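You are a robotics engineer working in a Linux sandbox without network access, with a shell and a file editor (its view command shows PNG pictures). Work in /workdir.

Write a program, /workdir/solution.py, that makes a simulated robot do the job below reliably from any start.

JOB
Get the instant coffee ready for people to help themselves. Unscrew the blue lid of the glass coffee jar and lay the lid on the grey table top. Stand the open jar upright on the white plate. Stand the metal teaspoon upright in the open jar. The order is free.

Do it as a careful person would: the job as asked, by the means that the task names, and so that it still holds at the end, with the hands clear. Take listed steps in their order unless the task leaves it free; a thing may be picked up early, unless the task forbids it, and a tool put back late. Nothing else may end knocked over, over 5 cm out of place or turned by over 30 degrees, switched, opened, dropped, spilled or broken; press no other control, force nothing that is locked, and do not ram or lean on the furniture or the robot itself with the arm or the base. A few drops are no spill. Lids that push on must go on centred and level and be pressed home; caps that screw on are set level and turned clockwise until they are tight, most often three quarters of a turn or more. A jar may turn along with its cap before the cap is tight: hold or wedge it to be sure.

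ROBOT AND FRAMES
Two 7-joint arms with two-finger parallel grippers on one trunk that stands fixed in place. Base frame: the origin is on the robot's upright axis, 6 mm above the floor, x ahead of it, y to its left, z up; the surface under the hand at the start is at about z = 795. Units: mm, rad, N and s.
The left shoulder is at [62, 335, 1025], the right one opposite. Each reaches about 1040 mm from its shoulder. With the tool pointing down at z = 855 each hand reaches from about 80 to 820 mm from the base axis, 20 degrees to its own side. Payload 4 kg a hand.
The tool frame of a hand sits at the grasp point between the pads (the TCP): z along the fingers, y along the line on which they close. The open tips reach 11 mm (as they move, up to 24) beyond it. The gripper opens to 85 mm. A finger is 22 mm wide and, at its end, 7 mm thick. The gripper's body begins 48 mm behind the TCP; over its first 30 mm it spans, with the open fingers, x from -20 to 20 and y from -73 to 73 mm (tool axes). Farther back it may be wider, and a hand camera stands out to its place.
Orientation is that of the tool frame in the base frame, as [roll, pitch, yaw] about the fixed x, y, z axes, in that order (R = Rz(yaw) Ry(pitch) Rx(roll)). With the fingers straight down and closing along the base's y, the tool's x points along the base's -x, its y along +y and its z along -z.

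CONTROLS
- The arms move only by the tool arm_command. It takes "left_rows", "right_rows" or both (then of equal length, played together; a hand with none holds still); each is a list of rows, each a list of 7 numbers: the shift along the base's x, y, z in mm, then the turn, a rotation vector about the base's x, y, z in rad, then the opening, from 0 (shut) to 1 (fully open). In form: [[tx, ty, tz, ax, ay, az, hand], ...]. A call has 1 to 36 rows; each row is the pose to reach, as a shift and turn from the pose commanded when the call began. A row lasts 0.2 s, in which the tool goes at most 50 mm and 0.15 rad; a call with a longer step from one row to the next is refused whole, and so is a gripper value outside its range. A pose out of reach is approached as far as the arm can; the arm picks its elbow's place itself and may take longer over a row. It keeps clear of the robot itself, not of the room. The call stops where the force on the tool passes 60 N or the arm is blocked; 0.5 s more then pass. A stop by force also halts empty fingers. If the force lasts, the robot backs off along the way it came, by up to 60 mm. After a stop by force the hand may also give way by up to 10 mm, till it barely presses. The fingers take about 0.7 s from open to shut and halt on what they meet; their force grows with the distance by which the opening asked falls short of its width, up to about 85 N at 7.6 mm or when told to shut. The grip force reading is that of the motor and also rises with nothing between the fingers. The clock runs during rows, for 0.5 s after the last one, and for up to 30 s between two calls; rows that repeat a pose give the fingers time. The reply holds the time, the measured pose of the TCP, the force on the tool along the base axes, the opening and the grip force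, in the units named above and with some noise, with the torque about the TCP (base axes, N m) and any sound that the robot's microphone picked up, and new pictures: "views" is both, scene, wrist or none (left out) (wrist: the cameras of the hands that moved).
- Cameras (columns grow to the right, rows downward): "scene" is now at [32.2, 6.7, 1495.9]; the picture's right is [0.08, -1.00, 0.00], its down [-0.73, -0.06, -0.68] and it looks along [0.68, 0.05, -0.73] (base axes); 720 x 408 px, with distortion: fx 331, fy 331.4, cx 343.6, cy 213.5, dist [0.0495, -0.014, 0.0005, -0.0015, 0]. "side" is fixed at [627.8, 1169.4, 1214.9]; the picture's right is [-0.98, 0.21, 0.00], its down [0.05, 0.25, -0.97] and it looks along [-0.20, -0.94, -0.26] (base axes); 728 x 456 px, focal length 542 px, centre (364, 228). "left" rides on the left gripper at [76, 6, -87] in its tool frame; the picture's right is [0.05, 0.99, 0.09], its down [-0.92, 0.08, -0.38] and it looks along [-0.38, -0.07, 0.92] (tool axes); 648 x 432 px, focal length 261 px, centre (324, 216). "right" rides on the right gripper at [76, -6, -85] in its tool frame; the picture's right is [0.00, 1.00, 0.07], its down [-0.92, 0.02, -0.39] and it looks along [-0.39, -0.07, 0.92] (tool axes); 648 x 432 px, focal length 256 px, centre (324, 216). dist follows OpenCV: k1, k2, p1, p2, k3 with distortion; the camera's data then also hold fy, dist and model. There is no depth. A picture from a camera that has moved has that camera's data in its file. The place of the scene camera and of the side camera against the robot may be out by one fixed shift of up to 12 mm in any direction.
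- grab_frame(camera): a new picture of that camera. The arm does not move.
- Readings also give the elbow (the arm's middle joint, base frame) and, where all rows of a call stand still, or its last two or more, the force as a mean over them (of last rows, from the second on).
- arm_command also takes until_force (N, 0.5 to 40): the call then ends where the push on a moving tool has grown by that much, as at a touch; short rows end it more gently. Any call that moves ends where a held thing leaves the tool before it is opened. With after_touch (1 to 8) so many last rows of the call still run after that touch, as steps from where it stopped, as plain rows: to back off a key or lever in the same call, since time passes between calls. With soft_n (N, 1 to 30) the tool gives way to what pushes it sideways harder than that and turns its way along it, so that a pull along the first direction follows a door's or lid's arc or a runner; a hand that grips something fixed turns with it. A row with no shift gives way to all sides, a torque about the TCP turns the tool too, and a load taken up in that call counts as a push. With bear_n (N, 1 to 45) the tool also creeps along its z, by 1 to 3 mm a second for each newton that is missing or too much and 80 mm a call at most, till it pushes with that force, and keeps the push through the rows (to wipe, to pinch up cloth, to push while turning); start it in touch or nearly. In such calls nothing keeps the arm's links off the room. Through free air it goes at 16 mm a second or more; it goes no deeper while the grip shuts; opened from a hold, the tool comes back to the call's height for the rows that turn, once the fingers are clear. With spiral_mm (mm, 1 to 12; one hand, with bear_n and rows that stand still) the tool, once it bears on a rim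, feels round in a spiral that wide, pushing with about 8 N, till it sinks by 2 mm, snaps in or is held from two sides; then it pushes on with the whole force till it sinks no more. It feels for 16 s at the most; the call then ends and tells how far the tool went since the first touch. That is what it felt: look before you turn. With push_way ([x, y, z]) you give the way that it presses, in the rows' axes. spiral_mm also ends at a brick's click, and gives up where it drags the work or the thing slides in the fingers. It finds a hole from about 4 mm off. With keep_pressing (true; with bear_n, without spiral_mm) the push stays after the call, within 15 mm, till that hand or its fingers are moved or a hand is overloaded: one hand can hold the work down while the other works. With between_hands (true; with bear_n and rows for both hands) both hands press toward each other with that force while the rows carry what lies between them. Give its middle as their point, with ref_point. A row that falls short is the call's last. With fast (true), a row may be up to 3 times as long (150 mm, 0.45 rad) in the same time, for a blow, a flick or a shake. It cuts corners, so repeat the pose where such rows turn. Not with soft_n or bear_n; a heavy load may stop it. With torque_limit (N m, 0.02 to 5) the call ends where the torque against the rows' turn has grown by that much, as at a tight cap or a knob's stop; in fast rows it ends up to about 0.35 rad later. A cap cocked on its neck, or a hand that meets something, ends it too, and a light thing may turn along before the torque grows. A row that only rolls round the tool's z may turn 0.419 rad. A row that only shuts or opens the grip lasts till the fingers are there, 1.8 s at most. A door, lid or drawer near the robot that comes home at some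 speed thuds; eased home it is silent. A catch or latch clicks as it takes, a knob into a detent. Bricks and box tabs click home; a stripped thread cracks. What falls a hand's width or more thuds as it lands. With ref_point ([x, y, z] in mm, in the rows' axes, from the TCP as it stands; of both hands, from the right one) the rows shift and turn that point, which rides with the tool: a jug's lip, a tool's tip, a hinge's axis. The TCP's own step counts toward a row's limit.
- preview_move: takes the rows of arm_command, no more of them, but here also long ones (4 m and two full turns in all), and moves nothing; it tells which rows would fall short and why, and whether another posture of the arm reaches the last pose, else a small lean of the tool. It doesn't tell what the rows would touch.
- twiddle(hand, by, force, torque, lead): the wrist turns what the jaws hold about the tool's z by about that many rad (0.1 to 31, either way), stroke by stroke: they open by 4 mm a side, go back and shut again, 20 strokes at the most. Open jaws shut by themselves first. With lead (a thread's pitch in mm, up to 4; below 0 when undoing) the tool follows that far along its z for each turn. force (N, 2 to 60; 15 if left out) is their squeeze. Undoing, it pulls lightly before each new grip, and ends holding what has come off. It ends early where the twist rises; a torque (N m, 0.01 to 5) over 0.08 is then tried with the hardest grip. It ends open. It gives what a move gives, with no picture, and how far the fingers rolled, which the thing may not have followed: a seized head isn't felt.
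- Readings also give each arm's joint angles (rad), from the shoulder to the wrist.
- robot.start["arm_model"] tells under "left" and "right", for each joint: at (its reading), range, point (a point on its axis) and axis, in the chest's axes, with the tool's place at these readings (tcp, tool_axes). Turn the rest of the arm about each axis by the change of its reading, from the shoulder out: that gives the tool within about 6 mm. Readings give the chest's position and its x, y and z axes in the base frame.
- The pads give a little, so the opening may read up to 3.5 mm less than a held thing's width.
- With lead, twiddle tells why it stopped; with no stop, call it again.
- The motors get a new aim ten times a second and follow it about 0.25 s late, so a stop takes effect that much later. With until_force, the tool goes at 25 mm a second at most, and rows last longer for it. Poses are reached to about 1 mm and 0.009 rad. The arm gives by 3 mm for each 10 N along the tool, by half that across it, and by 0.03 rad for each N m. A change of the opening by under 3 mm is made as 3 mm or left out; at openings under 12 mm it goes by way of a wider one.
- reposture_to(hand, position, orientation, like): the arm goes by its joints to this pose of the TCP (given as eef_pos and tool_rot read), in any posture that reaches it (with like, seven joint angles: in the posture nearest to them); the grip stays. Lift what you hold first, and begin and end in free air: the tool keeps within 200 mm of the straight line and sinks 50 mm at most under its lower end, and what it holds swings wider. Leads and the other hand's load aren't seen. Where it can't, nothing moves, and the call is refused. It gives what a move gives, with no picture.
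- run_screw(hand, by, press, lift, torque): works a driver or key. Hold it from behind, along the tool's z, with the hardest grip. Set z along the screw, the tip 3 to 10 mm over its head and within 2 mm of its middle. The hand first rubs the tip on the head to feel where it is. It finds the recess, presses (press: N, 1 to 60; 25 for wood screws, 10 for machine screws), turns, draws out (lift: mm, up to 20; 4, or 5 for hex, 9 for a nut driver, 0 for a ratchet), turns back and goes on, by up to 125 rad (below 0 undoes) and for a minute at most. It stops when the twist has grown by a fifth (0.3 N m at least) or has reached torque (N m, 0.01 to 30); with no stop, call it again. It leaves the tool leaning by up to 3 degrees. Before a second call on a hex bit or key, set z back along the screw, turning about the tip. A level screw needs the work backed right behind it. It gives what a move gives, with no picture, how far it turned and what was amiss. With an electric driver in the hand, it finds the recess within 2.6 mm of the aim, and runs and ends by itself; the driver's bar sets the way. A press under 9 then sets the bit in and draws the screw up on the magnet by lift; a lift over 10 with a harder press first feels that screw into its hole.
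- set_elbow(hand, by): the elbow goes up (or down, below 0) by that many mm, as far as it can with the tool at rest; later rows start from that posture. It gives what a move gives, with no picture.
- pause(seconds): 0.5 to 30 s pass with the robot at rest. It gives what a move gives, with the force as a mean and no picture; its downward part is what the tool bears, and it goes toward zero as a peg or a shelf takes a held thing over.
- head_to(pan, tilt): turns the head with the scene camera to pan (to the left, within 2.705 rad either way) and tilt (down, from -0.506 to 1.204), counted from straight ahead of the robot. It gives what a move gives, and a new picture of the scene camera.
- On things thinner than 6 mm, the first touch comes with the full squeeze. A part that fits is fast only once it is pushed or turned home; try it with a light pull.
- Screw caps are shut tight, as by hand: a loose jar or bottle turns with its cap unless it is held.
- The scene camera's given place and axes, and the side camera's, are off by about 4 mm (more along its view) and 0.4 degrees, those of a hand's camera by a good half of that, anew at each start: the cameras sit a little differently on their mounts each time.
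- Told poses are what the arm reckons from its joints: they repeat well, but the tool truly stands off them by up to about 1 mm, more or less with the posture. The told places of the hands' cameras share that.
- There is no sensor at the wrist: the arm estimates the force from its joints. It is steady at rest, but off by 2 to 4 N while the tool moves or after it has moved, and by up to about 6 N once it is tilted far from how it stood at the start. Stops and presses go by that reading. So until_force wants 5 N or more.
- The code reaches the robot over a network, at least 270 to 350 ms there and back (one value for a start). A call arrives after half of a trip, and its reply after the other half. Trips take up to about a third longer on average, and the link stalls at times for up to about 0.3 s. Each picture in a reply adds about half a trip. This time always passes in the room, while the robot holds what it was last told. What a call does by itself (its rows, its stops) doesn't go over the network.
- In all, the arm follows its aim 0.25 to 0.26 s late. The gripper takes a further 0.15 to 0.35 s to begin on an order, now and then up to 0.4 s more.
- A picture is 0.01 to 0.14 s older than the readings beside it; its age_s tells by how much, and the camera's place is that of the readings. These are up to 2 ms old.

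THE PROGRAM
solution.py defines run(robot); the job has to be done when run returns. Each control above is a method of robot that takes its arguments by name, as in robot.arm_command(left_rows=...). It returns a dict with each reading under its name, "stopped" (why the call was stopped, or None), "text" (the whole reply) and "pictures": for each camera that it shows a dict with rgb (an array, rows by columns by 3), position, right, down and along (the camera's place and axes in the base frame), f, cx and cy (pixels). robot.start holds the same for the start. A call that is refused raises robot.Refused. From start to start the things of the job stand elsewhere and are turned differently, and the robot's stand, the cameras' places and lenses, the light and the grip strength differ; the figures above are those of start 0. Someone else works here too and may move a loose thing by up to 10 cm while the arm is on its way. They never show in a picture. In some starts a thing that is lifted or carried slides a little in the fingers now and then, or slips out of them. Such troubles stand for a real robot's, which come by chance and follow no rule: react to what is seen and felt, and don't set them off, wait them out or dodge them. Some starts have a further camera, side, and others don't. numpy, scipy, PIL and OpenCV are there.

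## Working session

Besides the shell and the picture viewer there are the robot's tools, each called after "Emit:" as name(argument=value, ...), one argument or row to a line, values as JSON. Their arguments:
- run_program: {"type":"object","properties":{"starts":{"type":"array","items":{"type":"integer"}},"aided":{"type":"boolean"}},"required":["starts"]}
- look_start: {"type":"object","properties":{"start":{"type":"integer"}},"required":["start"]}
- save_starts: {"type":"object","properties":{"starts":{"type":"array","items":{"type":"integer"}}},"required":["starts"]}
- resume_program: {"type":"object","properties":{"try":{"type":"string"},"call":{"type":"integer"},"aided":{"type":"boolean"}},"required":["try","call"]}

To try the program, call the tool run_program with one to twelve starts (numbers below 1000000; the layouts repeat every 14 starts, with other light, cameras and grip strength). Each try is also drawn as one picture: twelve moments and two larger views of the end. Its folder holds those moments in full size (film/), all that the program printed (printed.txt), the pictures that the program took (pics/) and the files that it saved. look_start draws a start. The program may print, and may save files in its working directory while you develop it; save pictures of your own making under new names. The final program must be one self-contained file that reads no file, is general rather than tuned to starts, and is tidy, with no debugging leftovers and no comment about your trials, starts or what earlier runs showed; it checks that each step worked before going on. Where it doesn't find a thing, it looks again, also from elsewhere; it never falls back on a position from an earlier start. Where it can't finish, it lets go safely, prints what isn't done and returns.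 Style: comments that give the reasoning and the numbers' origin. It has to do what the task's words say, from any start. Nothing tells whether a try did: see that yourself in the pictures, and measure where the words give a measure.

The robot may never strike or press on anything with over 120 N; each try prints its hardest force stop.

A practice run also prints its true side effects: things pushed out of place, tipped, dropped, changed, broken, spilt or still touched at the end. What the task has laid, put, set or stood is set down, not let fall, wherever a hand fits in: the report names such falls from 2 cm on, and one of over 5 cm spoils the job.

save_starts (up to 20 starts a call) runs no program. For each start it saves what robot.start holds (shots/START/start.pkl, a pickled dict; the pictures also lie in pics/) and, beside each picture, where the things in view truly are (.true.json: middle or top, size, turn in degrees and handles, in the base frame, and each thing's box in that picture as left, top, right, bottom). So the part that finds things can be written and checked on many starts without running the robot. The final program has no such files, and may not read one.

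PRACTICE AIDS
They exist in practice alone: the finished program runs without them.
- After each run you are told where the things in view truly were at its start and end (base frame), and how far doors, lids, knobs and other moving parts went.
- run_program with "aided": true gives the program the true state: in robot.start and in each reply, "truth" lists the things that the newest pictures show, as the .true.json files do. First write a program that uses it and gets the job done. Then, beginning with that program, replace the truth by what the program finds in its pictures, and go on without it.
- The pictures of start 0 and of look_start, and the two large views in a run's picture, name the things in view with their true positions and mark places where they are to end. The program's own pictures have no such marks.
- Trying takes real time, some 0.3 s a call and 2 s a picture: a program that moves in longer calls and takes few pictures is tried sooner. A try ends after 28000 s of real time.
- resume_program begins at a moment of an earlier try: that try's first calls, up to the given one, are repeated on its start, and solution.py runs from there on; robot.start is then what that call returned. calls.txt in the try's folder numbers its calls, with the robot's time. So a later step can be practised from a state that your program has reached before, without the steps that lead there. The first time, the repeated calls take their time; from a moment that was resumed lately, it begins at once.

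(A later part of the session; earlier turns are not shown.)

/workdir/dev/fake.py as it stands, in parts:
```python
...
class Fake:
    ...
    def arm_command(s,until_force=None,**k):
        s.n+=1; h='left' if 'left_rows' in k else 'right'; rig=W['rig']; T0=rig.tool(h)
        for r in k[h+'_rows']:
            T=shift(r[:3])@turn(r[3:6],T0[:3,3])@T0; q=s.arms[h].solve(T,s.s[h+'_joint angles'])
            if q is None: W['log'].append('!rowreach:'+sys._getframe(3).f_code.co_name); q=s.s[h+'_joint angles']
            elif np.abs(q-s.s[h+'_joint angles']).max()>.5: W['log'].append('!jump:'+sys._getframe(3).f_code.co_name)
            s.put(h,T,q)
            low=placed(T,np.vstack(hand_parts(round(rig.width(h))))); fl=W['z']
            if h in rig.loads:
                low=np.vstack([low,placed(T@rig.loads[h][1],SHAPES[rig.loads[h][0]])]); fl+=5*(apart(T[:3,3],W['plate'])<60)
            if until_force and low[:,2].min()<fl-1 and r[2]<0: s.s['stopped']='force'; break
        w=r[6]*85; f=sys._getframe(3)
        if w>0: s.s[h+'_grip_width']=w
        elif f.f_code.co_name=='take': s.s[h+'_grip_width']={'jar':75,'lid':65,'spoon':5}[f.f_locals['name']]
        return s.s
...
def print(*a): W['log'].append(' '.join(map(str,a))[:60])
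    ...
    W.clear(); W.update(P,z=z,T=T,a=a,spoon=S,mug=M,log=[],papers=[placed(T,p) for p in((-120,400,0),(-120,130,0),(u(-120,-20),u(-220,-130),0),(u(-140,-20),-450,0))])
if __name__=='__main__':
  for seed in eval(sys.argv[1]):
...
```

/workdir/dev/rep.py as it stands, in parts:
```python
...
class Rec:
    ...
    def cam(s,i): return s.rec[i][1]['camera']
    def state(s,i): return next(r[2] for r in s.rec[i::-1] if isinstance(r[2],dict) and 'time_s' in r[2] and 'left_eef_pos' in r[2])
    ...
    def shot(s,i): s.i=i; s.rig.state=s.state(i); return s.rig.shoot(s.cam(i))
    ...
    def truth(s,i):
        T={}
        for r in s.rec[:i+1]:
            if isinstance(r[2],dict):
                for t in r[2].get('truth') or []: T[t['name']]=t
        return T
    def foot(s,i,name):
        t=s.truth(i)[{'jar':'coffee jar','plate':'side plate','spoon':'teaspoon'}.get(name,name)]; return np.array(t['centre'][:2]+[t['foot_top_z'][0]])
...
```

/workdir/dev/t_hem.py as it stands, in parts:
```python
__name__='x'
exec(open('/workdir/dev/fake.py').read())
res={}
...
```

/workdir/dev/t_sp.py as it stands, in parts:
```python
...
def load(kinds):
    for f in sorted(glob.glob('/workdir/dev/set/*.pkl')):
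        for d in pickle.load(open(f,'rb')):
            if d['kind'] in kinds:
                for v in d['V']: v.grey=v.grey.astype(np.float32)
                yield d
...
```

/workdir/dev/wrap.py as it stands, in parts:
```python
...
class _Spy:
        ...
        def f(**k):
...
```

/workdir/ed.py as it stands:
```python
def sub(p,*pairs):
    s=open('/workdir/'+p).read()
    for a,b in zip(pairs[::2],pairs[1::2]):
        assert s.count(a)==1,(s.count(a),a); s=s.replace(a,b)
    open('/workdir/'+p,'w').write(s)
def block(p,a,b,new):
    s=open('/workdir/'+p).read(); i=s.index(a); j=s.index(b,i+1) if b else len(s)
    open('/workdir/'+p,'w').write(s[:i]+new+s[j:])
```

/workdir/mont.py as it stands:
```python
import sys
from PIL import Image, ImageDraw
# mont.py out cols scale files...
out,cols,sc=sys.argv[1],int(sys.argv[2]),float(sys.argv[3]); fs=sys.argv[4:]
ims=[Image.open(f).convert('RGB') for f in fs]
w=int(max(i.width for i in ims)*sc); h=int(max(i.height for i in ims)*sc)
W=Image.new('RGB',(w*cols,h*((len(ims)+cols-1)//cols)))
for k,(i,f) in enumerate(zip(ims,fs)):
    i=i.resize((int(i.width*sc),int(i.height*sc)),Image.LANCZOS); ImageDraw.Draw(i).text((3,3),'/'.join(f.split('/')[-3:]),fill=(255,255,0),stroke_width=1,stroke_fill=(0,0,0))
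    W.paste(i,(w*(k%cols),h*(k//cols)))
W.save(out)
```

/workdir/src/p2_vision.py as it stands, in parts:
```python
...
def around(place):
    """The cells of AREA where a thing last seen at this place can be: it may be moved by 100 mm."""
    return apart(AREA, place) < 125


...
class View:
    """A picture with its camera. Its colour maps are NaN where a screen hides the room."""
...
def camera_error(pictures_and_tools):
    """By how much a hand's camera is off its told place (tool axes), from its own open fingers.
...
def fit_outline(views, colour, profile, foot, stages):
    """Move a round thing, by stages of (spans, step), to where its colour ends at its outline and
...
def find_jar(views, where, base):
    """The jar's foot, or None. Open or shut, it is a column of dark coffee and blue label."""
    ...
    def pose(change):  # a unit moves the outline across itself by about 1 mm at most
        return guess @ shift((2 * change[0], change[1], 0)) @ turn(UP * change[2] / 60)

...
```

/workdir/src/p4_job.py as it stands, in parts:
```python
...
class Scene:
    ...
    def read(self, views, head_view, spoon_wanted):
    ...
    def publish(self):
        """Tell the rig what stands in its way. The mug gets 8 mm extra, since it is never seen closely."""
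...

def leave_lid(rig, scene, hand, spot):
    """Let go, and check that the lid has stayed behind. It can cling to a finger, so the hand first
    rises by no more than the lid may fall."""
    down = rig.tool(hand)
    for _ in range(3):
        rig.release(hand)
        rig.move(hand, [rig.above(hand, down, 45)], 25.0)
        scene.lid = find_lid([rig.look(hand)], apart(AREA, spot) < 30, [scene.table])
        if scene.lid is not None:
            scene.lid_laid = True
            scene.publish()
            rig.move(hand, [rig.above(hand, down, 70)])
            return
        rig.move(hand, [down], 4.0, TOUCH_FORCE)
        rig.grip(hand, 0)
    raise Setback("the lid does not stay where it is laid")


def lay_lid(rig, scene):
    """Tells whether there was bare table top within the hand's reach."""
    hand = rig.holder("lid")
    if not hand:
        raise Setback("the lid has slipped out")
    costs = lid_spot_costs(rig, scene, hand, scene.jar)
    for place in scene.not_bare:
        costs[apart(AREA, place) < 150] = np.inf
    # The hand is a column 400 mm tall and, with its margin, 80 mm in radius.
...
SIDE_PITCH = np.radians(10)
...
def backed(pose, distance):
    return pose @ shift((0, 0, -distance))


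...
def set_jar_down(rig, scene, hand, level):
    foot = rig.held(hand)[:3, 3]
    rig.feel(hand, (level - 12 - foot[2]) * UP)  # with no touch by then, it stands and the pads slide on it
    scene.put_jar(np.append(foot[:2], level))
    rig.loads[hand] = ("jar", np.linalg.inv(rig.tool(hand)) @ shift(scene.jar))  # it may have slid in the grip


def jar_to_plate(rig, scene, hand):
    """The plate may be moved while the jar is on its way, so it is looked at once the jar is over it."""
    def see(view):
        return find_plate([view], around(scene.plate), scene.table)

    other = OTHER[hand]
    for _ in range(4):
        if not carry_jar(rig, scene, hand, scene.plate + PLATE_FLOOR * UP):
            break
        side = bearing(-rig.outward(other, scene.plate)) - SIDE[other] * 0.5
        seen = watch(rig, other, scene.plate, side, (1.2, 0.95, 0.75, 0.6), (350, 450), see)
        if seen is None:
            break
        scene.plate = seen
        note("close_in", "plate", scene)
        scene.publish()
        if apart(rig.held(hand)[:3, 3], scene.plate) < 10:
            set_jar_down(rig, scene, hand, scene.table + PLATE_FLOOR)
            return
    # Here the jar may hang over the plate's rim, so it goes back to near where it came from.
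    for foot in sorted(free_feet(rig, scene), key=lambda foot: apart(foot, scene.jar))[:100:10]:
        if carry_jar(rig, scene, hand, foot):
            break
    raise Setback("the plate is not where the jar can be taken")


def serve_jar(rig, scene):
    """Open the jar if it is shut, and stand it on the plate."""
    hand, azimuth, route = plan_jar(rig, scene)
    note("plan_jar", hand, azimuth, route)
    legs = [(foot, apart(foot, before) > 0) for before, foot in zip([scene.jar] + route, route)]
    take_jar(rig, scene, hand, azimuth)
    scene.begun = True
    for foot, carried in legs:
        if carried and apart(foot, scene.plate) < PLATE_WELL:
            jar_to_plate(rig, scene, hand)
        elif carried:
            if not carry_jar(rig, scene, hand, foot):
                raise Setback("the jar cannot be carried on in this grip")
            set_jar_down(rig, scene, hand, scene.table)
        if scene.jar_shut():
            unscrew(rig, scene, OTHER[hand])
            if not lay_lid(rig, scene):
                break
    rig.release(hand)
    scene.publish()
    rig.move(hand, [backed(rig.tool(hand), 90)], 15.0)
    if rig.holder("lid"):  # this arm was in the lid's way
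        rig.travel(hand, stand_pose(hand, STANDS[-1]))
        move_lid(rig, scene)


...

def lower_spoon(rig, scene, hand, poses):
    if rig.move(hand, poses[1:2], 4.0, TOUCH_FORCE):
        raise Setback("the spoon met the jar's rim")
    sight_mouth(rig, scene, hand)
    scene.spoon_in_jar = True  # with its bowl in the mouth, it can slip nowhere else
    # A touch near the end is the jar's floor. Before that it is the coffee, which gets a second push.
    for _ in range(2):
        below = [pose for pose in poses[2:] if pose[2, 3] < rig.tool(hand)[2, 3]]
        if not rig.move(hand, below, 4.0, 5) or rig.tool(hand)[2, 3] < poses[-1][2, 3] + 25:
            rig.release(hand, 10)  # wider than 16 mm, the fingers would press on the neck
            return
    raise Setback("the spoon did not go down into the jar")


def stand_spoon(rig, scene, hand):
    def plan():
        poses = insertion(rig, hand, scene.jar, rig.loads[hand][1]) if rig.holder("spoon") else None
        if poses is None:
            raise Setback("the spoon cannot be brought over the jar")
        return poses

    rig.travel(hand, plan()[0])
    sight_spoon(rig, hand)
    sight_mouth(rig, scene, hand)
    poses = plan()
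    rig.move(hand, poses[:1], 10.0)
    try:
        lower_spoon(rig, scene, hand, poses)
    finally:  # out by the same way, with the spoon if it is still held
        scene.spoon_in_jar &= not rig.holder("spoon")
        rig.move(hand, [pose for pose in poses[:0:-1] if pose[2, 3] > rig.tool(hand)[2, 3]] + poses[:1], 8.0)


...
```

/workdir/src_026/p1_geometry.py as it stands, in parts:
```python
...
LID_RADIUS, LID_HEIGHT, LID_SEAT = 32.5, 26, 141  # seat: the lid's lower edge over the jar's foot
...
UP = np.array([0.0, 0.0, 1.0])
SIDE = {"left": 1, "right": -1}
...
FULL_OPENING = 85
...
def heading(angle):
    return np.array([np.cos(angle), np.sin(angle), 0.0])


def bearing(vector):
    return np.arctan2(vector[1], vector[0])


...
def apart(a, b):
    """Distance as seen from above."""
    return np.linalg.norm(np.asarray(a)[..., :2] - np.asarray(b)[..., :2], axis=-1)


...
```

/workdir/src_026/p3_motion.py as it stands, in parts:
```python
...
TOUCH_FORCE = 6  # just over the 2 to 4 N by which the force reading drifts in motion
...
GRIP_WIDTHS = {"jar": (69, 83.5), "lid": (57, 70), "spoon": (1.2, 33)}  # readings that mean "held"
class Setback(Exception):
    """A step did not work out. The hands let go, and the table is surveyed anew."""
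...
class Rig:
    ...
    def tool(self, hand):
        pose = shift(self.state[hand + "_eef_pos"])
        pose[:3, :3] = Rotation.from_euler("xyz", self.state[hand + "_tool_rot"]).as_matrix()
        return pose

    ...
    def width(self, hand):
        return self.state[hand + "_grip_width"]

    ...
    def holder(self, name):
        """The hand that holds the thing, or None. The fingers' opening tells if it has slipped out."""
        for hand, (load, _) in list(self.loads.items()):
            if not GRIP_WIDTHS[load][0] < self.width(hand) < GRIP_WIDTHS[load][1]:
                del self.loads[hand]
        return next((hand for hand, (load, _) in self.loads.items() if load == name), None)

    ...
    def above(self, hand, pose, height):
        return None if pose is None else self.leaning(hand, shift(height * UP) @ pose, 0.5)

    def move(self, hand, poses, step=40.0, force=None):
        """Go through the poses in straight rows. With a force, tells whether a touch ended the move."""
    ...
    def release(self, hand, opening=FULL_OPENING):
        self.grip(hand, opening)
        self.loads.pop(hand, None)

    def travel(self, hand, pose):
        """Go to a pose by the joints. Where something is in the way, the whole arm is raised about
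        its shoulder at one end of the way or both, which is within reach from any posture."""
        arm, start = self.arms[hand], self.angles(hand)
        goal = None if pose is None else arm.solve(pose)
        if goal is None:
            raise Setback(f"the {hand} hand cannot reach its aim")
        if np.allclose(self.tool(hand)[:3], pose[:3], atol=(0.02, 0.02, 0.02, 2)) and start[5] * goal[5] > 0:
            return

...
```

View /tmp/a.png

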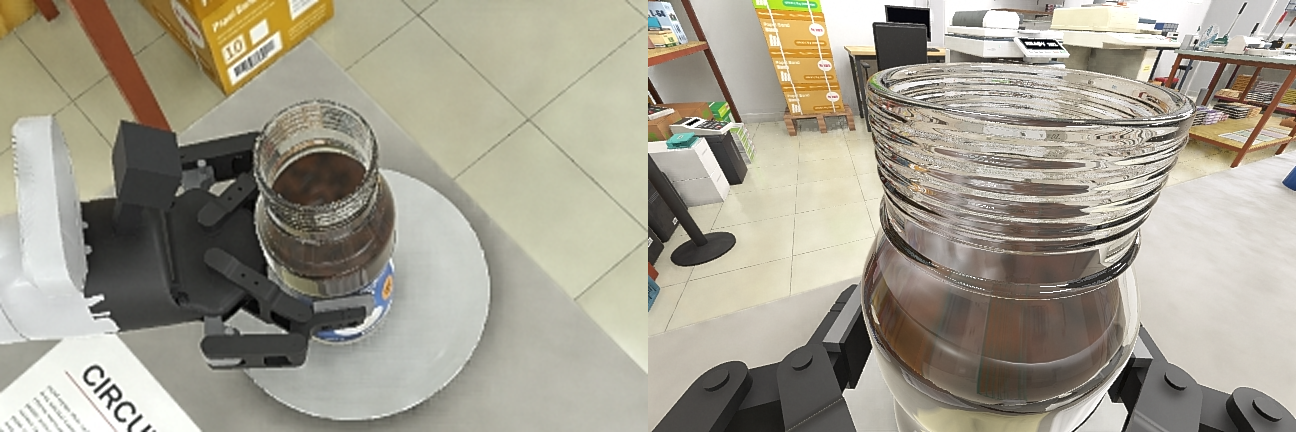

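```bash
cd /workdir && PYTHONPATH=. python - <<'EOF'
from ed import *
sub('src/p3_motion.py',
'''    def travel(self, hand, pose):
''','''    def leave(self, hand, name, way_out, opening=FULL_OPENING):
        """Let go of a thing that has been set down, and draw back through the poses to just clear of it.
        It can cling to the open hand, so there the fingers feel for it and, if need be, put it back."""
        if self.holder(name) != hand:
            raise Setback(f"the {name} has slipped out")
        way_in, least = way_out[-2::-1] + [self.tool(hand)], GRIP_WIDTHS[name][0]
        self.release(hand, opening)
        for _ in range(3):
            self.move(hand, way_out, 8.0)
            self.grip(hand, max(least - 3, 0))
            came_along = self.width(hand) > least
            if came_along:
                self.move(hand, way_in, 4.0, TOUCH_FORCE)
            self.release(hand, opening)
            if not came_along:
                return
        raise Setback(f"the {name} does not come free of the hand")

    def travel(self, hand, pose):
''')
block('src/p4_job.py','def leave_lid(','def lay_lid(','')
sub('src/p4_job.py',
'''            leave_lid(rig, scene, hand, spot)
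            return True
''','''            rig.leave(hand, "lid", [rig.above(hand, rig.tool(hand), LID_HEIGHT + 14)])
            scene.lid, scene.lid_laid = spot, True
            scene.publish()
            rig.move(hand, poses[:1])
            return True
''',
'''    rig.release(hand)
    scene.publish()
    rig.move(hand, [backed(rig.tool(hand), 90)], 15.0)
    if rig.holder("lid"):''','''    leave_jar(rig, scene, hand)
    if rig.holder("lid"):''',
'''def jar_to_plate(rig, scene, hand):
''','''def leave_jar(rig, scene, hand):
    grip = rig.tool(hand)
    rig.leave(hand, "jar", [backed(grip, 50)])  # there the tips can shut to under the jar's width
    scene.publish()
    rig.move(hand, [backed(grip, 90)], 15.0)


def jar_to_plate(rig, scene, hand):
''',
'''            set_jar_down(rig, scene, hand, scene.table)
            rig.release(hand)
        elif''','''            set_jar_down(rig, scene, hand, scene.table)
            leave_jar(rig, scene, hand)
        elif''',
'''            rig.release(hand, 10)  # wider than 16 mm, the fingers would press on the neck
''','''            # Opened wider than 16 mm, the fingers would press on the neck.
            rig.leave(hand, "spoon", way_up(rig, hand, poses[2:]), 10)
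''',
'''def lower_spoon(rig, scene, hand, poses):
''','''def way_up(rig, hand, way_down):
    return [pose for pose in way_down[:0:-1] if pose[2, 3] > rig.tool(hand)[2, 3]] + way_down[:1]


def lower_spoon(rig, scene, hand, poses):
''',
'''        rig.move(hand, [pose for pose in poses[:0:-1] if pose[2, 3] > rig.tool(hand)[2, 3]] + poses[:1], 8.0)
''','''        rig.move(hand, way_up(rig, hand, poses), 8.0)
''')
sub('dev/fake.py',"        if w>0: s.s[h+'_grip_width']=w","        if w>0 or f.f_code.co_name=='leave': s.s[h+'_grip_width']=w")
EOF
python -c "print([1][-2::-1], [1,2,3][-2::-1])"; ./mk.sh; python dev/fake.py "range(0,6)" v | cut -c1-200; grep -n "TRUTH teaspoon\|SURVEY\|CLOSE spoon\|left the tool\|take/grip\|^held" runs/031_start47/log.txt | sed -E 's/ q \[[^]]*\]//; s/  +/ /g; s/jar \[.*plate/plate/' | cut -c1-220
```

```text
[] [2, 1]
0 J[227.4  43.7] P[ 249.2 -151.2] S[380.2 109.2]@13 M[237.6 470.6] n70 1s H=l az-2.2 ['plate', 'plate'] | A=l lean0.00 beta0 | Done
1 J[ 724.1 -196.1] P[751.3 247.1] S[ 738.6 -289.1]@33 M[ 730.7 -506.3] n71 3s H=l az-1.1 ['[610.  20.]', 'plate'] | A=r lean0.00 beta0 | Done
2 J[ 649.3 -156.5] P[625.3 128.6] S[ 558. -182.]@-92 M[ 649.  -433.6] n69 2s H=r az1.0 ['plate', 'plate'] | A=r lean0.00 beta0 | Done
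3 J[ 687.7 -141.8] P[729.1 172.5] S[ 704.9 -302. ]@-125 M[ 661. -569.] n71 2s H=l az-1.1 ['stay', 'plate'] | A=r lean0.00 beta0 | Done
4 J[591.6 124.8] P[623.2 347.2] S[ 623.2 -175.8]@-44 M[ 656. -376.] n77 3s H=l az-1.2 ['[530. 120.]', 'plate'] | A=r lean0.00 beta0 | Done
5 J[606.6  37.7] P[672.8 377.8] S[ 784.2 -207.7]@-1 M[ 703.7 -378.4] n77 3s H=l az-1.2 ['[570.  80.]', 'plate'] | A=r lean0.05 beta0 | Done
27:SURVEY z 801.00 plate [ 430. -224. 801.] err [0. 1. 2.]; spoon [414. 70. 801.] err [1. 0. 2.] dyaw 1; mug [429. 379.5 801. ] err [ -4. -14.5 2. ] dyaw -1;
44:#28 t85 take_jar/take/grip R [436.3 218.9 867.3] F [-2.3 -0.6 -3.8] w 73.20 47.60 
53:#34 t106 unscrew/take/grip L [434.8 225.3 974.7] F [0.1 0.2 0. ] w 65.30 47.30 
114:SURVEY z 801.00 plate [ 430. -224. 801.] err [0. 1. 2.]; spoon [413.8 70.7 801. ] err [0.8 0.7 2. ] dyaw 1; mug [427.5 378. 801. ] err [ -5.5 -16. 2. ] dyaw -1;
118:CLOSE spoon [410.4 79.5 801. ] err [-2.6 9.5 2. ] dyaw 2
122: TRUTH teaspoon (368.00 33.00 807.00) 100.00 18
124: TRUTH teaspoon (336.00 7.00 807.00) 95.00 18
127:#84 t238 pick_spoon/take/grip L [412.8 71.9 825.2] F [-1.4 2.1 -0.2] w 0.00 38.10 
155:SURVEY z 801.00 plate [ 430. -224. 801.] err [0. 1. 2.]; spoon [336.7 6.4 801. ] err [ 0.7 -0.6 6. ] dyaw -1; mug [428. 378.5 801. ] err [ -5. -15.5 2. ] dyaw -1;
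159:CLOSE spoon [337.2 1.1 801. ] err [ 1.2 -5.9 6. ] dyaw -3
166:#114 t305 pick_spoon/take/grip L [337.7 -7. 825.3] F [ 1.5 -1.1 -0.2] w 7.20 47.70 
167:#115 t307 serve_spoon/pick_spoon/move L [337.6 -6.8 912.7] F [-0.4 1.6 -1.3] w 0.00 37.40 STOP stopped in row 5 (left hand): the held thing left the tool; the commanded pose is now the measured one
168: TRUTH teaspoon (334.00 -9.00 806.00) 93.00 13
195:SURVEY z 801.00 plate [ 430. -224. 801.] err [0. 1. 2.]; spoon [335.5 -8.5 801. ] err [1.5 0.5 5. ] dyaw 1; mug [427.5 378. 801. ] err [ -5.5 -16. 2. ] dyaw -1;
199:CLOSE spoon [334.5 -10.7 801. ] err [ 0.5 -1.7 5. ] dyaw 1
205:#143 t371 pick_spoon/take/grip L [335.6 -18.4 825.2] F [-0.3 -0.8 -1.8] w 7.20 46.30 
207: TRUTH teaspoon (343.00 -24.00 816.00) 92.00 163
209: TRUTH teaspoon (370.00 -30.00 804.00) 104.00 150
235:SURVEY z 801.00 plate [ 430. -224. 801.] err [0. 1. 2.]; spoon [ 596.9 -407.5 801. ] err [ 226.9 -377.5 17. ] dyaw 160; mug [428. 378.5 801. ] err [ -5. -15.5 2. ] dyaw -1;
239:CLOSE spoon [ 595.1 -408.8 801. ] err [ 225.1 -378.8 17. ] dyaw 161
246:#173 t441 pick_spoon/take/grip R [ 595.7 -400.7 825.7] F [-0.6 -0.9 -0.7] w 0.00 38.40 
274:SURVEY z 801.00 plate [ 430. -224. 801.] err [0. 1. 2.]; spoon [ 596.5 -422.5 801. ] err [ 226.5 -392.5 17. ] dyaw 161; mug [429. 378.5 801. ] err [ -4. -15.5 2. ] dyaw -1;
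282:CLOSE spoon [372.4 -41.2 801. ] err [ 2.4 -11.2 17. ] dyaw 4
286:CLOSE spoon [373.1 -42.9 801. ] err [ 3.1 -12.9 17. ] dyaw 3
292:#207 t525 pick_spoon/take/grip L [377.5 -52.3 831.1] F [0.8 1. 8. ] w 3.20 42.50 
293: TRUTH teaspoon (374.00 -31.00 809.00) 99.00 106
295: TRUTH teaspoon (370.00 -28.00 888.00) 98.00 95
297: TRUTH teaspoon (504.00 13.00 892.00) 78.00 100
302:#214 t545 pass_spoon/take/grip R [500.5 -45.7 947.9] F [-1.2 0.3 -2.4] w 9.60 48.00 
307: TRUTH teaspoon (435.00 -218.00 1058.00) 28.00 100
310:held (([-19.8 -21.4] 0.02) ([ -5.2 -25.5] 0.03) ([ -0.1 -16.4] 0.02) ([-12.4 -0.7] 0.02) ([-2.2 1.5] 0.04) ([-1.9 1.5] 0.04) ([ 8.5 16.7] 0.01) ([ 4.7 34.4] 0.00) ([-20.8 32.1] 0.00))
313:held (([ -8.2 -41.6] 0.01) ([ 6.1 -29.7] 0.01) ([ 0. -21.2] 0.01) ([-10.7 0.2] 0.05) ([-9.7 -3.4] 0.05) ([12.1 14.6] 0.01) ([12.2 14.7] 0.01) ([-22.4 25. ] 0.01) ([-24. 26.2] 0.01))
316:held (([-10.1 -23. ] 0.04) ([ -1.6 -25.1] 0.03) ([ 0.8 -16.3] 0.01) ([-9.2 0.4] 0.03) ([-1.5 1.5] 0.04) ([-2.5 1. ] 0.03) ([-10.4 16.8] 0.00) ([-10. 16.5] 0.00) ([-15.8 35.4] 0.00))
322: TRUTH teaspoon (435.00 -220.00 997.00) 27.00 99
327: TRUTH teaspoon (434.00 -217.00 882.00) 25.00 100
329: TRUTH teaspoon (438.00 -216.00 885.00) 36.00 94
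360:SURVEY z 801.00 plate [ 430. -224. 801.] err [0. 1. 2.]; spoon None; mug [428.5 379. 801. ] err [ -4.5 -15. 2. ] dyaw -1;
```

```bash
cd /workdir && grep -n "^spoons" runs/031_start47/log.txt | sed -E 's/  +/ /g; s/\[ /[/g' | cut -c1-200; grep -n "^jar\|^clear\|CLOSE jar\|SURVEY\|TRUTH coffee" runs/031_start46/log.txt | sed -E 's/  +/ /g; s/\[ /[/g' | cut -c1-150 | head -30
```

```text
26:spoons (([414. 70.] 105.14 0.69) ([597.2 -429.2] -96.80 0.57) ([600.3 188.6] 101.37 0.28))
113:spoons (([413.8 70.7] 104.51 0.77) ([597.6 -429.2] -96.45 0.55) ([614. -122.6] -101.73 0.31))
117:spoons (([410.4 79.5] 105.58 0.71) ([398.4 163.5] -83.64 0.14) ([315.5 9.6] -121.16 0.07))
154:spoons (([336.7 6.4] 94.21 0.67) ([598. -429.2] -95.73 0.49) ([613.1 -127.8] -102.45 0.31))
158:spoons (([337.2 1.1] 91.70 0.91) ([326.5 98. ] -83.37 0.19) ([443.1 48. ] -60.45 0.00))
194:spoons (([335.5 -8.5] 94.21 0.79) ([596. -426.2] -94.30 0.57) ([606.9 -128.1] -95.28 0.25))
198:spoons (([334.5 -10.7] 93.85 0.99) ([339.3 82.7] -98.51 0.22) ([448.3 27.8] -57.58 0.00))
234:spoons (([596.9 -407.5] -95.73 0.59) ([373.2 -32.2] 104.78 0.53) ([598.3 196.7] -89.73 0.32))
238:spoons (([595.1 -408.8] -95.37 0.43) ([685.9 -427. ] -99.22 0.10) ([510. -321.1] -174.27 0.09))
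273:spoons (([596.5 -422.5] -95.01 0.54) ([367.2 -23.8] 108.72 0.52) ([586.9 187.2] 88.84 0.26))
277:spoons (([596.5 -417. ] -94.30 0.25) ([718.7 -443.2] -81.49 0.10) ([683. -493.5] 4.30 0.01))
281:spoons (([372.4 -41.2] 108.00 0.76) ([303.9 -61.6] 86.51 0.21) ([354.1 55.8] -79.43 0.16))
285:spoons (([373.1 -42.9] 107.28 0.75) ([303.3 -83.3] 86.15 0.19) ([349.7 52.7] -74.06 0.13))
27:SURVEY z 807.33 jar [678.5 -154.5 807.3] err [0.5 -0.5 -0.7]; lid [678.5 -154.5 948.3] err [0.5 -0.5 -0.7]; plate [662. 180. 807.3] err [-1. -1. -0
34:jar [677.5 -155. 807.3] 0.42 0.38
35:jar [849.5 -54.5 807.3] 0.35 0.22
36:jar [618.5 -181.5 807.3] 0.24 0.05
37:CLOSE jar [677.5 -155. 807.3] err [-0.5 -1. -0.7]
40:jar [689. -140. 807.3] 0.46 0.42
41:jar [616. -164. 807.3] 0.21 0.02
68:SURVEY z 807.33 jar [678.8 -154.5 807.3] err [0.8 -0.5 -0.7]; lid [678.8 -154.5 947.8] err [0.8 -0.5 -1.2]; plate [662. 180. 807.3] err [-1. -1. -0
75:jar [704. -124. 807.3] 0.40 0.38
76:jar [848.5 -54.5 807.3] 0.36 0.21
77:jar [617. -180.5 807.3] 0.25 0.05
80:jar [691.5 -137.5 807.3] 0.46 0.43
84: TRUTH coffee jar (680.00 -155.00 927.00) -9.00 0
87: TRUTH coffee jar (663.00 179.00 930.00) -1.00 0
94: TRUTH coffee jar (664.00 181.00 896.00) -5.00 0
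146:jar [664.5 180. 807.3] 0.61 0.27
148:SURVEY z 807.33 jar [664. 178. 813.3] err [0. -2. -0.7]; lid [601.2 349.5 806.8] err [0.2 -0.5 -1.2]; plate [662. 180. 807.3] err [-1. -1. -0.7]; 
180:clear (([662. 180. 813.3] 0.57))
181:CLOSE jar [663. 179. 813.3] err [-1. -1. -0.7]
187:clear (([662. 180. 813.3] 0.69))
188:CLOSE jar [662.5 179.5 813.3] err [-1.5 -0.5 -0.7]
218:jar [664.5 184.5 807.3] 0.33 0.03
219:jar [664.5 184.5 807.3] 0.33 0.03
220:jar [664.5 184.5 807.3] 0.34 0.03
221:jar [664.5 184.5 807.3] 0.34 0.03
222:clear (([666. 176. 813.3] 0.49) ([566. -592. 813.3] 0.11))
223:SURVEY z 807.33 jar [666. 176. 813.3] err [2. -4. -0.7]; lid [601.2 349.5 807.3] err [0.2 -0.5 -0.7]; plate [662. 180. 807.3] err [-1. -1. -0.7]; 
```

```bash
cd /workdir && ls runs/031_start46/pics/*.png | sed 's/.*\///' | tr '\n' ' '; f=$(ls runs/031_start46/pics/0[23]?_right.png | tail -3 | head -2); python mont.py /tmp/a.png 2 1 $f; cat dev/off.py
```

```text
000_left.png 000_right.png 000_scene.png 000_side.png 001_scene.png 009_left.png 010_right.png 014_left.png 015_right.png 019_left.png 020_right.png 024_left.png 025_right.png 026_scene.png 033_right.png 036_right.png 047_left.png 048_right.png 052_left.png 053_right.png 057_left.png 058_right.png 063_left.png 064_right.png 065_scene.png 072_right.png 074_right.png 082_left.png 086_left.png 100_left.png 112_left.png 113_right.png 117_left.png 118_right.png 121_left.png 122_right.png 125_left.png 126_right.png 127_scene.png 129_right.png 153_right.png 154_left.png 157_left.png 169_left.png 170_right.png 173_left.png 174_right.png 178_left.png 179_right.png 182_left.png 183_right.png 184_scene.png import pickle,glob,time,sys,os
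for f in sorted(glob.glob('/workdir/src/p[0-9]*.py')): exec(compile(open(f).read(),f,'exec'))
np.set_printoptions(precision=1,suppress=True,linewidth=200)
def survey_data(s,use=(0,1,2)):
    st=pickle.load(open(f'/workdir/shots/{s}/start.pkl','rb')); arms={h:Arm(st,h) for h in SIDE}
    sh=[pickle.load(open(f,'rb')) for f in sorted(glob.glob(f'/workdir/runs/011_start{s}/shot*.pkl'))]
    th={t['name']:t for r in sh for t in r['truth']}
    P=[(400,340,1200,12),(520,140,1200,16),(640,340,1180,25)]; V=[]; err={}
    def tool(h,i): x,y,z,t=P[i]; t=np.radians(t); return make_pose((x,SIDE[h]*y,z),(np.sin(t),0,-np.cos(t)),np.array([1.,0,0]))
    def cam(c): return make_pose(c['position'],c['along'],np.array(c['right']))
    def real(h,c):
        T=shift(st[h+'_eef_pos']); T[:3,:3]=Rotation.from_euler('xyz',st[h+'_tool_rot']).as_matrix()
        return cam(c)@np.linalg.inv(cam(st['pictures'][h]))@T
    for j,h in enumerate(SIDE):
        err[h]=camera_error([(sh[2*i+j]['pictures'][h],real(h,sh[2*i+j]['pictures'][h])) for i in use])
    for i in use:
        scr=[p for h in SIDE for p in arms[h].parts(arms[h].solve(tool(h,i)),hand_parts(85))]
        for j,h in enumerate(SIDE):
            c=sh[2*i+j]['pictures'][h]; V.append(View(c,[p for k,p in enumerate(scr) if k not in(11*j+7,11*j+8)],tool(h,i)[:3,:3]@err[h]))
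    return V,View(sh[6]['pictures']['scene'],scr),th,err

VERB=False
def _f(x):
    if isinstance(x,(float,np.floating)): return '%.2f'%x
    if isinstance(x,(list,tuple)): return '('+' '.join(map(_f,x))+')'
    return str(x)
def note(*a):
    if VERB: print('   note',*map(_f,a))
def tfoot(t): return np.array(t['centre'][:2]+[t['foot_top_z'][0]])
```

View /tmp/a.png

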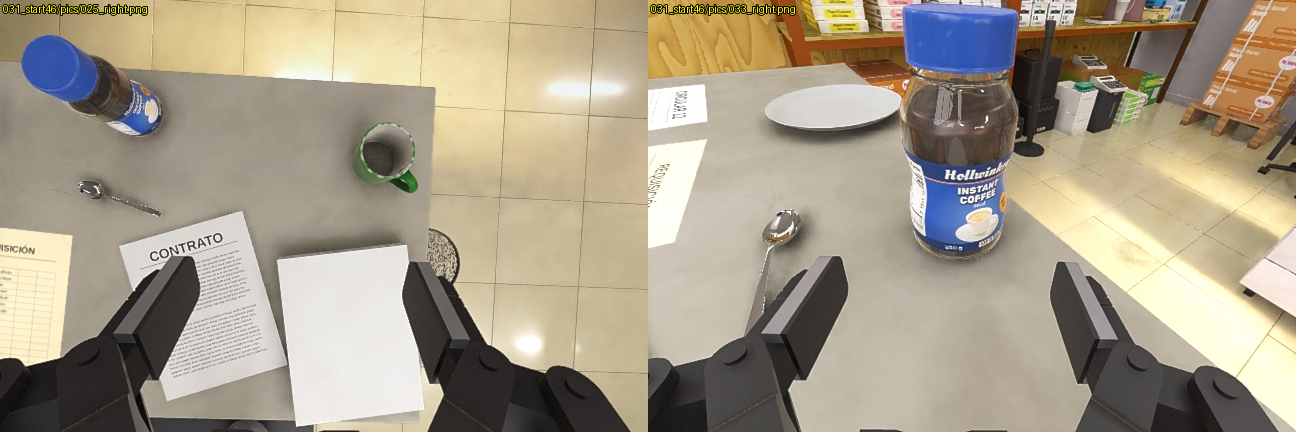

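```bash
cd /workdir && ls dev; cat dev/t_bare.py | head -30; ls runs/*/rec.pkl | wc -l
```

```text
cam.py
cov.py
e1.py
e2.py
e3.py
e4.py
e5.py
e6.py
e7.py
e8.py
e9.py
ends.py
exp_drag.py
fake.py
final_026.py
hooks.py
inhand.py
lib0.py
mkset.py
model0.py
moves.py
off.py
rep.py
resume.py
set
t1.py
t2.py
t3.py
t_ab.py
t_bare.py
t_h.py
t_hem.py
t_lidw.py
t_mug.py
t_sp.py
t_tr.py
t_tr2.py
t_tr3.py
t_tr4.py
wrap.py
exec(open('/workdir/dev/rep.py').read())
import json
ST=pickle.load(open('/workdir/shots/0/start.pkl','rb')); ARMS={h:Arm(ST,h) for h in SIDE}
def plain_views(name,k=0):
    F=[f for f in sorted(glob.glob(f'/workdir/runs/{name}/pics/*.png')) if not os.path.basename(f).startswith(('000','001'))]
    e=[i for i,f in enumerate(F) if 'scene' in f][k]; V=[]
    for j,f in enumerate(F[e-8:e+1]):
        p=json.load(open(f[:-4]+'.json')); p['rgb']=cv2.imread(f)[...,::-1].copy(); p['position']=np.array(p['position'])
        scr=[q for h in SIDE for q in ARMS[h].parts(ARMS[h].solve(stand_pose(h,STANDS[min(j//2,3)])),hand_parts(85)) if np.linalg.norm(q.mean(0)-p['position'])>40]
        V.append(View(p,scr))
    return V
LAY={}
def truth_of(n):
    n%=14
    if n not in LAY: LAY[n]=survey_data(n)[2] if os.path.exists(f'/workdir/runs/011_start{n}') else Rec({12:'021_start40',13:'021_start41'}[n]).truth(21)
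    return LAY[n]
def paper_dist(T):
    d=np.full(AREA.shape[:2],np.inf)
    for n in('requisition form','circular','original contract','blank paper block'):
        t=T[n]
        if 'corners' in t: c=np.array(t['corners']); mid=c.mean(0); a=bearing(c[1]-c[0]); sx,sy=apart(c[1],c[0]),apart(c[2],c[1])
        else: mid=np.array(t['centre']); a=np.radians(t['yaw']); sx,sy=t['size'][:2]
        u=np.abs((AREA-mid)@heading(a))-sx/2; v=np.abs((AREA-mid)@heading(a+np.pi/2))-sy/2
        d=np.minimum(d,np.where((u>0)&(v>0),np.hypot(u,v),np.maximum(u,v)))
    return d
def table_of(T):
    t=T['sorting table top']; c=np.array(t.get('top') or t['centre']); a=np.radians(t['yaw'])
    return c[2],np.minimum(600-np.abs((AREA-c)@heading(a)),300-np.abs((AREA-c)@heading(a+np.pi/2)))
def show(m): return cv2.resize(np.nan_to_num(np.clip(m,0,255)).astype(np.uint8)[::-1,::-1],(370,207),interpolation=cv2.INTER_AREA)
66
```

```bash
cd /workdir && cat dev/rep.py; cat dev/mkset.py; ls dev/set | wc -l; ls dev/set | head -5
```

```text
# replay helpers: views of a recorded try
import pickle,glob,time,sys,os
OFFLINE=True
exec(open('/workdir/dev/off.py').read())
class Rec:
    def __init__(s,name):
        s.name=name; s.rec=pickle.load(open(f'/workdir/runs/{name}/rec.pkl','rb')); s.start=s.rec[0][2]; s.rig=Rig(s)
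        s.frames=[i for i,r in enumerate(s.rec) if r[0]=='grab_frame']
        s.n=[s.cam(i) for i in s.frames].index('scene')
        for h in SIDE:
            sh=[s.shot(i) for i in s.frames[:s.n] if s.cam(i)==h]
            s.rig.camera_error[h]=camera_error([(a,c) for a,b,c in sh])
    def cam(s,i): return s.rec[i][1]['camera']
    def state(s,i): return next(r[2] for r in s.rec[i::-1] if isinstance(r[2],dict) and 'time_s' in r[2] and 'left_eef_pos' in r[2])
    def pic(s,i):
        p=dict(s.rec[i][2]['pictures'][s.cam(i)]); p['rgb']=cv2.imdecode(np.frombuffer(p['rgb'],np.uint8),1); return p
    def grab_frame(s,camera): return {'pictures':{camera:s.pic(s.i)}}
    def shot(s,i): s.i=i; s.rig.state=s.state(i); return s.rig.shoot(s.cam(i))
    def view(s,i): return s.rig.look(s.cam(i),s.shot(i))
    def truth(s,i):
        T={}
        for r in s.rec[:i+1]:
            if isinstance(r[2],dict):
                for t in r[2].get('truth') or []: T[t['name']]=t
        return T
    def foot(s,i,name):
        t=s.truth(i)[{'jar':'coffee jar','plate':'side plate','spoon':'teaspoon'}.get(name,name)]; return np.array(t['centre'][:2]+[t['foot_top_z'][0]])
    def who(s):
        # call number -> calling functions of the next call with readings
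        return {int(l.split()[0][1:]):l for l in open(f'/workdir/runs/{s.name}/log.txt') if l.startswith('#')}

    def surveys(s):
        F=s.frames; return [F[k-s.n:k+1] for k in range(s.n,len(F)) if s.cam(F[k])=='scene']
    def crop(s,i,c,rad=110,n=300,marks=(),mask=False):
        V=s.view(i); im=s.pic(i)['rgb']; p=V.project(c)
        if not np.isfinite(p).all(): return np.zeros((n,n,3),np.uint8)
        if mask: m=np.isnan(V.grey); im[m]=im[m]//2+np.array([0,60,0],np.uint8)
        k=n/2/(rad*V.focal[0]/((c-V.origin)@V.axes[2]))
        o=cv2.warpAffine(im,np.array([[k,0,n/2-k*p[0]],[0,k,n/2-k*p[1]]]),(n,n),flags=cv2.INTER_CUBIC)
        for pts,col in marks:
            for q in (V.project(pts)-p)*k+n/2:
                if np.isfinite(q).all(): cv2.circle(o,tuple(np.round(q).astype(int)),0,col,-1)
        cv2.putText(o,f'{s.name[-7:]} {i}',(2,10),0,.35,(255,255,0)); return o
def save(rows,f='/tmp/a.png'): cv2.imwrite(f,np.vstack([np.hstack(r) for r in rows])[...,::-1])
exec(open('/workdir/dev/rep.py').read())
def slim(v):
    for k in ('light','blue','green','coffee_or_label','busy'): delattr(v,k)
    v.grey=v.grey.astype(np.float16); return v
def tspoon(R,i):
    t=R.truth(i)['teaspoon']; return np.array(t['centre']),np.radians(t['yaw']),t['tilt']
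os.makedirs('/workdir/dev/set',exist_ok=True)
for name in sys.argv[1:]:
    R=Rec(name); W=R.who(); D=[]; L=open(f'/workdir/runs/{name}/log.txt').read().split('\n')
    z=float(next(l for l in L if l.startswith('SURVEY')).split()[2]); ins=None; seen=[]
    for S in R.surveys():
        i=S[-1]; t=tspoon(R,i); key=tuple(np.round(t[0]/30)) if t[0][2]<z+40 else 0
        if key in seen or name<'017': continue
        seen.append(key); V=[R.view(k) for k in S]; H=V.pop()
        if ins is None: ins=find_table_top(V,H,z,480*heading(0))>10
        mug=find_mug(V+[H],ins,z)
        for v in V: v.hide([SHAPES[n]+R.foot(i,n) for n in ('jar','lid')]+[placed(mug,SHAPES['mug'])])
        D.append(dict(kind='S',name=name,i=i,V=[slim(v) for v in V],where=ins,z=z,t=t))
    for i in R.frames:
        w=W.get(i-1,'')
        if '_spoon/close_in' in w and 'stand_spoon' not in w:
            D.append(dict(kind='C',name=name,i=i,V=[slim(R.view(i))],where=apart(AREA,R.rig.tool(R.cam(i))[:3,3])<160,z=z,t=tspoon(R,i)))
        if 'sight_spoon' in w:
            v=R.view(i); h=OTHER[R.cam(i)]; k=max(k for k in W if k<i and 'pass_spoon/take' in W[k]); T=R.rig.tool(h)
            R.rig.state=R.state(k); a=np.arcsin(np.clip(R.rig.tool(h)[:3,2]@R.rig.tool(OTHER[h])[:3,1],-1,1))
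            g=min((T@np.linalg.inv(handle_grip(b,SIDE[h])) for b in (0,.1,.2,.3,.4)),key=lambda g:np.linalg.norm(placed(g,(0,0,7))-tspoon(R,i)[0]))
            D.append(dict(kind='H',name=name,i=i,V=[slim(v)],g=g,t=tspoon(R,i)))
        if 'lower_spoon' in w:
            v=R.view(i); J=R.foot(i,'jar')
            print(name,i,[f'{(f-J)[:2]} {s:.2f}' for f,s in columns([v],'busy',around(J),z+6,(20,50,80,110,140),JAR_RADIUS)[:2]])
    pickle.dump(D,open(f'/workdir/dev/set/{name}.pkl','wb'))
15
013_start3.pkl
016_start20.pkl
016_start22.pkl
016_start23.pkl
016_start24.pkl
```

```bash
cd /workdir && cat > dev/mk_side.py <<'EOF'
exec(open('/workdir/dev/rep.py').read())
D=[]
for f in sorted(glob.glob('/workdir/runs/*/rec.pkl')):
    name=f.split('/')[-2]
    try: R=Rec(name)
    except Exception as e: continue
    L=open(f'/workdir/runs/{name}/log.txt').read().split('\n')
    try: z=float(next(l for l in L if l.startswith('SURVEY')).split()[2])
    except StopIteration: continue
    for i in R.frames:
        h=R.cam(i)
        if h not in SIDE or 'coffee jar' not in R.truth(i): continue
        R.rig.state=R.state(i); T=R.rig.tool(h)
        if abs(T[2,2]+np.sin(SIDE_PITCH))<.03 and R.rig.width(h)>84 and T[2,3]<z+110:
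            tr=R.truth(i); D.append(dict(name=name,i=i,shot=R.shot(i),err=R.rig.camera_error[h],z=z,jar=R.foot(i,'jar'),lid=R.foot(i,'lid'),tilt=tr['coffee jar']['tilt'],size=tr['coffee jar']['size']))
pickle.dump(D,open('/workdir/dev/side.pkl','wb')); print(len(D)); print(sorted({tuple(d['size']) for d in D if d['tilt']==0}))
EOF
python dev/mk_side.py; cat > dev/t_side.py <<'EOF'
exec(open('/workdir/dev/rep.py').read())
D=pickle.load(open('/workdir/dev/side.pkl','rb'))
for d in D:
    p,s,T=d['shot']; d['V']=View(p,s,T[:3,:3]@d['err']); d['T']=T; d['shut']=apart(d['lid'],d['jar'])<20
    d['base']=d['z']+6*(d['jar'][2]>d['z']+4); d['dist']=apart(T[:3,3],d['jar'])
    a=bearing(T[:3,2]); d['ax']=np.array([heading(a),heading(a+np.pi/2)])
def report(fn):
    E=[]
    for d in D:
        s=fn(d); e=np.array([np.nan]*2) if s is None else d['ax']@(s-d['jar']); E.append(e)
        if not(abs(e[0])<6 and abs(e[1])<2.5): print(d['name'],d['i'],'shut' if d['shut'] else 'open','tilt',d['tilt'],'dist %.0f'%d['dist'],e)
    E=np.array(E); print(len(E),'median',np.nanmedian(E,0),'q90',np.nanquantile(np.abs(E),.9,0))
if __name__=='__main__': report(lambda d:find_jar([d['V']],around(d['jar']),d['base']))
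EOF
python dev/t_side.py
```

```text
161
[(80.0, 80.0, 163.0)]
013_start3 107 open tilt 0 dist 453 [29.6  5.3]
013_start3 126 open tilt 0 dist 453 [29.2  5. ]
013_start3 145 open tilt 0 dist 453 [29.9  4.8]
016_start25 18 shut tilt 0 dist 129 [ 8.9 -0. ]
016_start25 59 open tilt 0 dist 217 [nan nan]
016_start25 129 open tilt 0 dist 68 [6.1 0.7]
017_start28 47 shut tilt 0 dist 70 [-6.9  2.3]
017_start31 22 shut tilt 0 dist 130 [9.5 0.7]
017_start31 24 shut tilt 0 dist 59 [8.  0.5]
017_start32 47 shut tilt 0 dist 68 [18.7 -1.9]
019_start38 22 shut tilt 0 dist 131 [ 7.1 -2.1]
019_start38 24 shut tilt 0 dist 61 [ 2.9 -2.9]
019_start40 64 shut tilt 0 dist 64 [36.7 -6.6]
020_start38 22 shut tilt 0 dist 132 [ 6.9 -1.6]
020_start38 289 open tilt 0 dist 148 [ 8.1 -2.6]
020_start38 309 open tilt 0 dist 131 [ 6.8 -2.7]
020_start38 343 open tilt 0 dist 189 [nan nan]
020_start38 363 open tilt 0 dist 134 [nan nan]
021_start38 26 shut tilt 0 dist 67 [ 1.6 -2.6]
031_start46 27 shut tilt 0 dist 70 [16.6 -1.4]
031_start46 54 shut tilt 0 dist 131 [39.4 -4.7]
031_start46 56 shut tilt 0 dist 68 [22.5 -3. ]
031_start55 84 open tilt 13 dist 73 [nan nan]
161 median [-0.5  0.2] q90 [6.3 2.1]
```

```bash
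cd /workdir && cat > dev/t_side2.py <<'EOF'
__name__='x'; exec(open('/workdir/dev/t_side.py').read())
D=[d for d in D if d['dist']<200]
LP=((LID_RADIUS, 0), (LID_RADIUS - 1, LID_HEIGHT - 2), (LID_RADIUS - 3, LID_HEIGHT))
S=[]
def B(d):
    s=find_jar([d['V']],around(d['jar']),d['base'])
    if s is not None and d['shut']:
        l,sc=fit_outline([d['V']],'blue',LP,s+LID_SEAT*UP,(((48,48,0),6.0),((8,8,4),2.0)))
        S.append(sc); s=l-LID_SEAT*UP
    return s
report(B); print(np.round(100*np.sort(S)[[0,1,2,5,20,70,-1]]))
EOF
python dev/t_side2.py
```

```text
012_start3 73 shut tilt 0 dist 66 [ 8.1 -0.4]
013_start3 20 shut tilt 0 dist 68 [ 7.6 -0.4]
016_start21 19 shut tilt 0 dist 132 [19.6 -1.1]
016_start21 21 shut tilt 0 dist 65 [ 7.1 -0.7]
016_start23 18 shut tilt 0 dist 134 [ 7.8 -0.1]
016_start23 20 shut tilt 0 dist 69 [10.1  0.9]
016_start25 18 shut tilt 0 dist 129 [10.3  1.6]
016_start25 129 open tilt 0 dist 68 [6.1 0.7]
017_start29 24 shut tilt 0 dist 68 [ 8.2 -0.7]
017_start31 22 shut tilt 0 dist 130 [ 9.1 -0.8]
017_start32 45 shut tilt 0 dist 130 [6.5 0.2]
017_start33 22 shut tilt 0 dist 131 [11.5 -0.2]
019_start34 22 shut tilt 0 dist 145 [13.3  0.4]
019_start34 42 shut tilt 0 dist 131 [13.4  1.9]
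019_start34 44 shut tilt 0 dist 69 [12.6  0.6]
019_start35 22 shut tilt 0 dist 130 [10.  -0.1]
019_start38 22 shut tilt 0 dist 131 [14.1  0.9]
019_start39 22 shut tilt 0 dist 130 [13.4  2.3]
019_start39 24 shut tilt 0 dist 64 [11.4  0.4]
019_start41 22 shut tilt 0 dist 176 [10.1 -0.4]
019_start41 42 shut tilt 0 dist 133 [14.8 -0.3]
019_start42 24 shut tilt 0 dist 69 [7.8 0.8]
019_start43 22 shut tilt 0 dist 133 [ 6.2 -0.5]
020_start37 22 shut tilt 0 dist 131 [15.7 -1.1]
020_start38 22 shut tilt 0 dist 132 [6.3 0.3]
020_start38 289 open tilt 0 dist 148 [ 8.1 -2.6]
020_start38 309 open tilt 0 dist 131 [ 6.8 -2.7]
020_start38 343 open tilt 0 dist 189 [nan nan]
020_start38 363 open tilt 0 dist 134 [nan nan]
020_start41 42 shut tilt 0 dist 132 [16.2 -1.6]
021_start21 24 shut tilt 0 dist 130 [11.2 -1. ]
021_start21 26 shut tilt 0 dist 62 [ 8.1 -1. ]
021_start25 24 shut tilt 0 dist 131 [10.7  1.3]
021_start29 26 shut tilt 0 dist 67 [ 6.6 -0.7]
021_start34 24 shut tilt 0 dist 130 [13.6  0.9]
021_start35 24 shut tilt 0 dist 130 [16.9  0.3]
021_start38 24 shut tilt 0 dist 130 [14.8 -0.4]
021_start38 26 shut tilt 0 dist 67 [11.   2.1]
021_start40 24 shut tilt 0 dist 131 [10.5  0.3]
021_start41 24 shut tilt 0 dist 132 [14.5 -1.7]
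021_start41 26 shut tilt 0 dist 64 [8.9 0.7]
031_start37 24 shut tilt 0 dist 130 [15.7 -1.2]
031_start41 24 shut tilt 0 dist 132 [15.3  1.8]
031_start41 26 shut tilt 0 dist 64 [9.6 1. ]
031_start46 25 shut tilt 0 dist 131 [ 9.6 -0.7]
031_start46 54 shut tilt 0 dist 131 [ 7.1 -0.6]
031_start51 26 shut tilt 0 dist 70 [ 6.5 -2.8]
031_start55 26 shut tilt 0 dist 70 [ 8.6 -1.5]
031_start55 84 open tilt 13 dist 73 [nan nan]
156 median [4.  0.2] q90 [11.5  1.6]
[ 68.  68.  70.  75.  83.  97. 128.]
```

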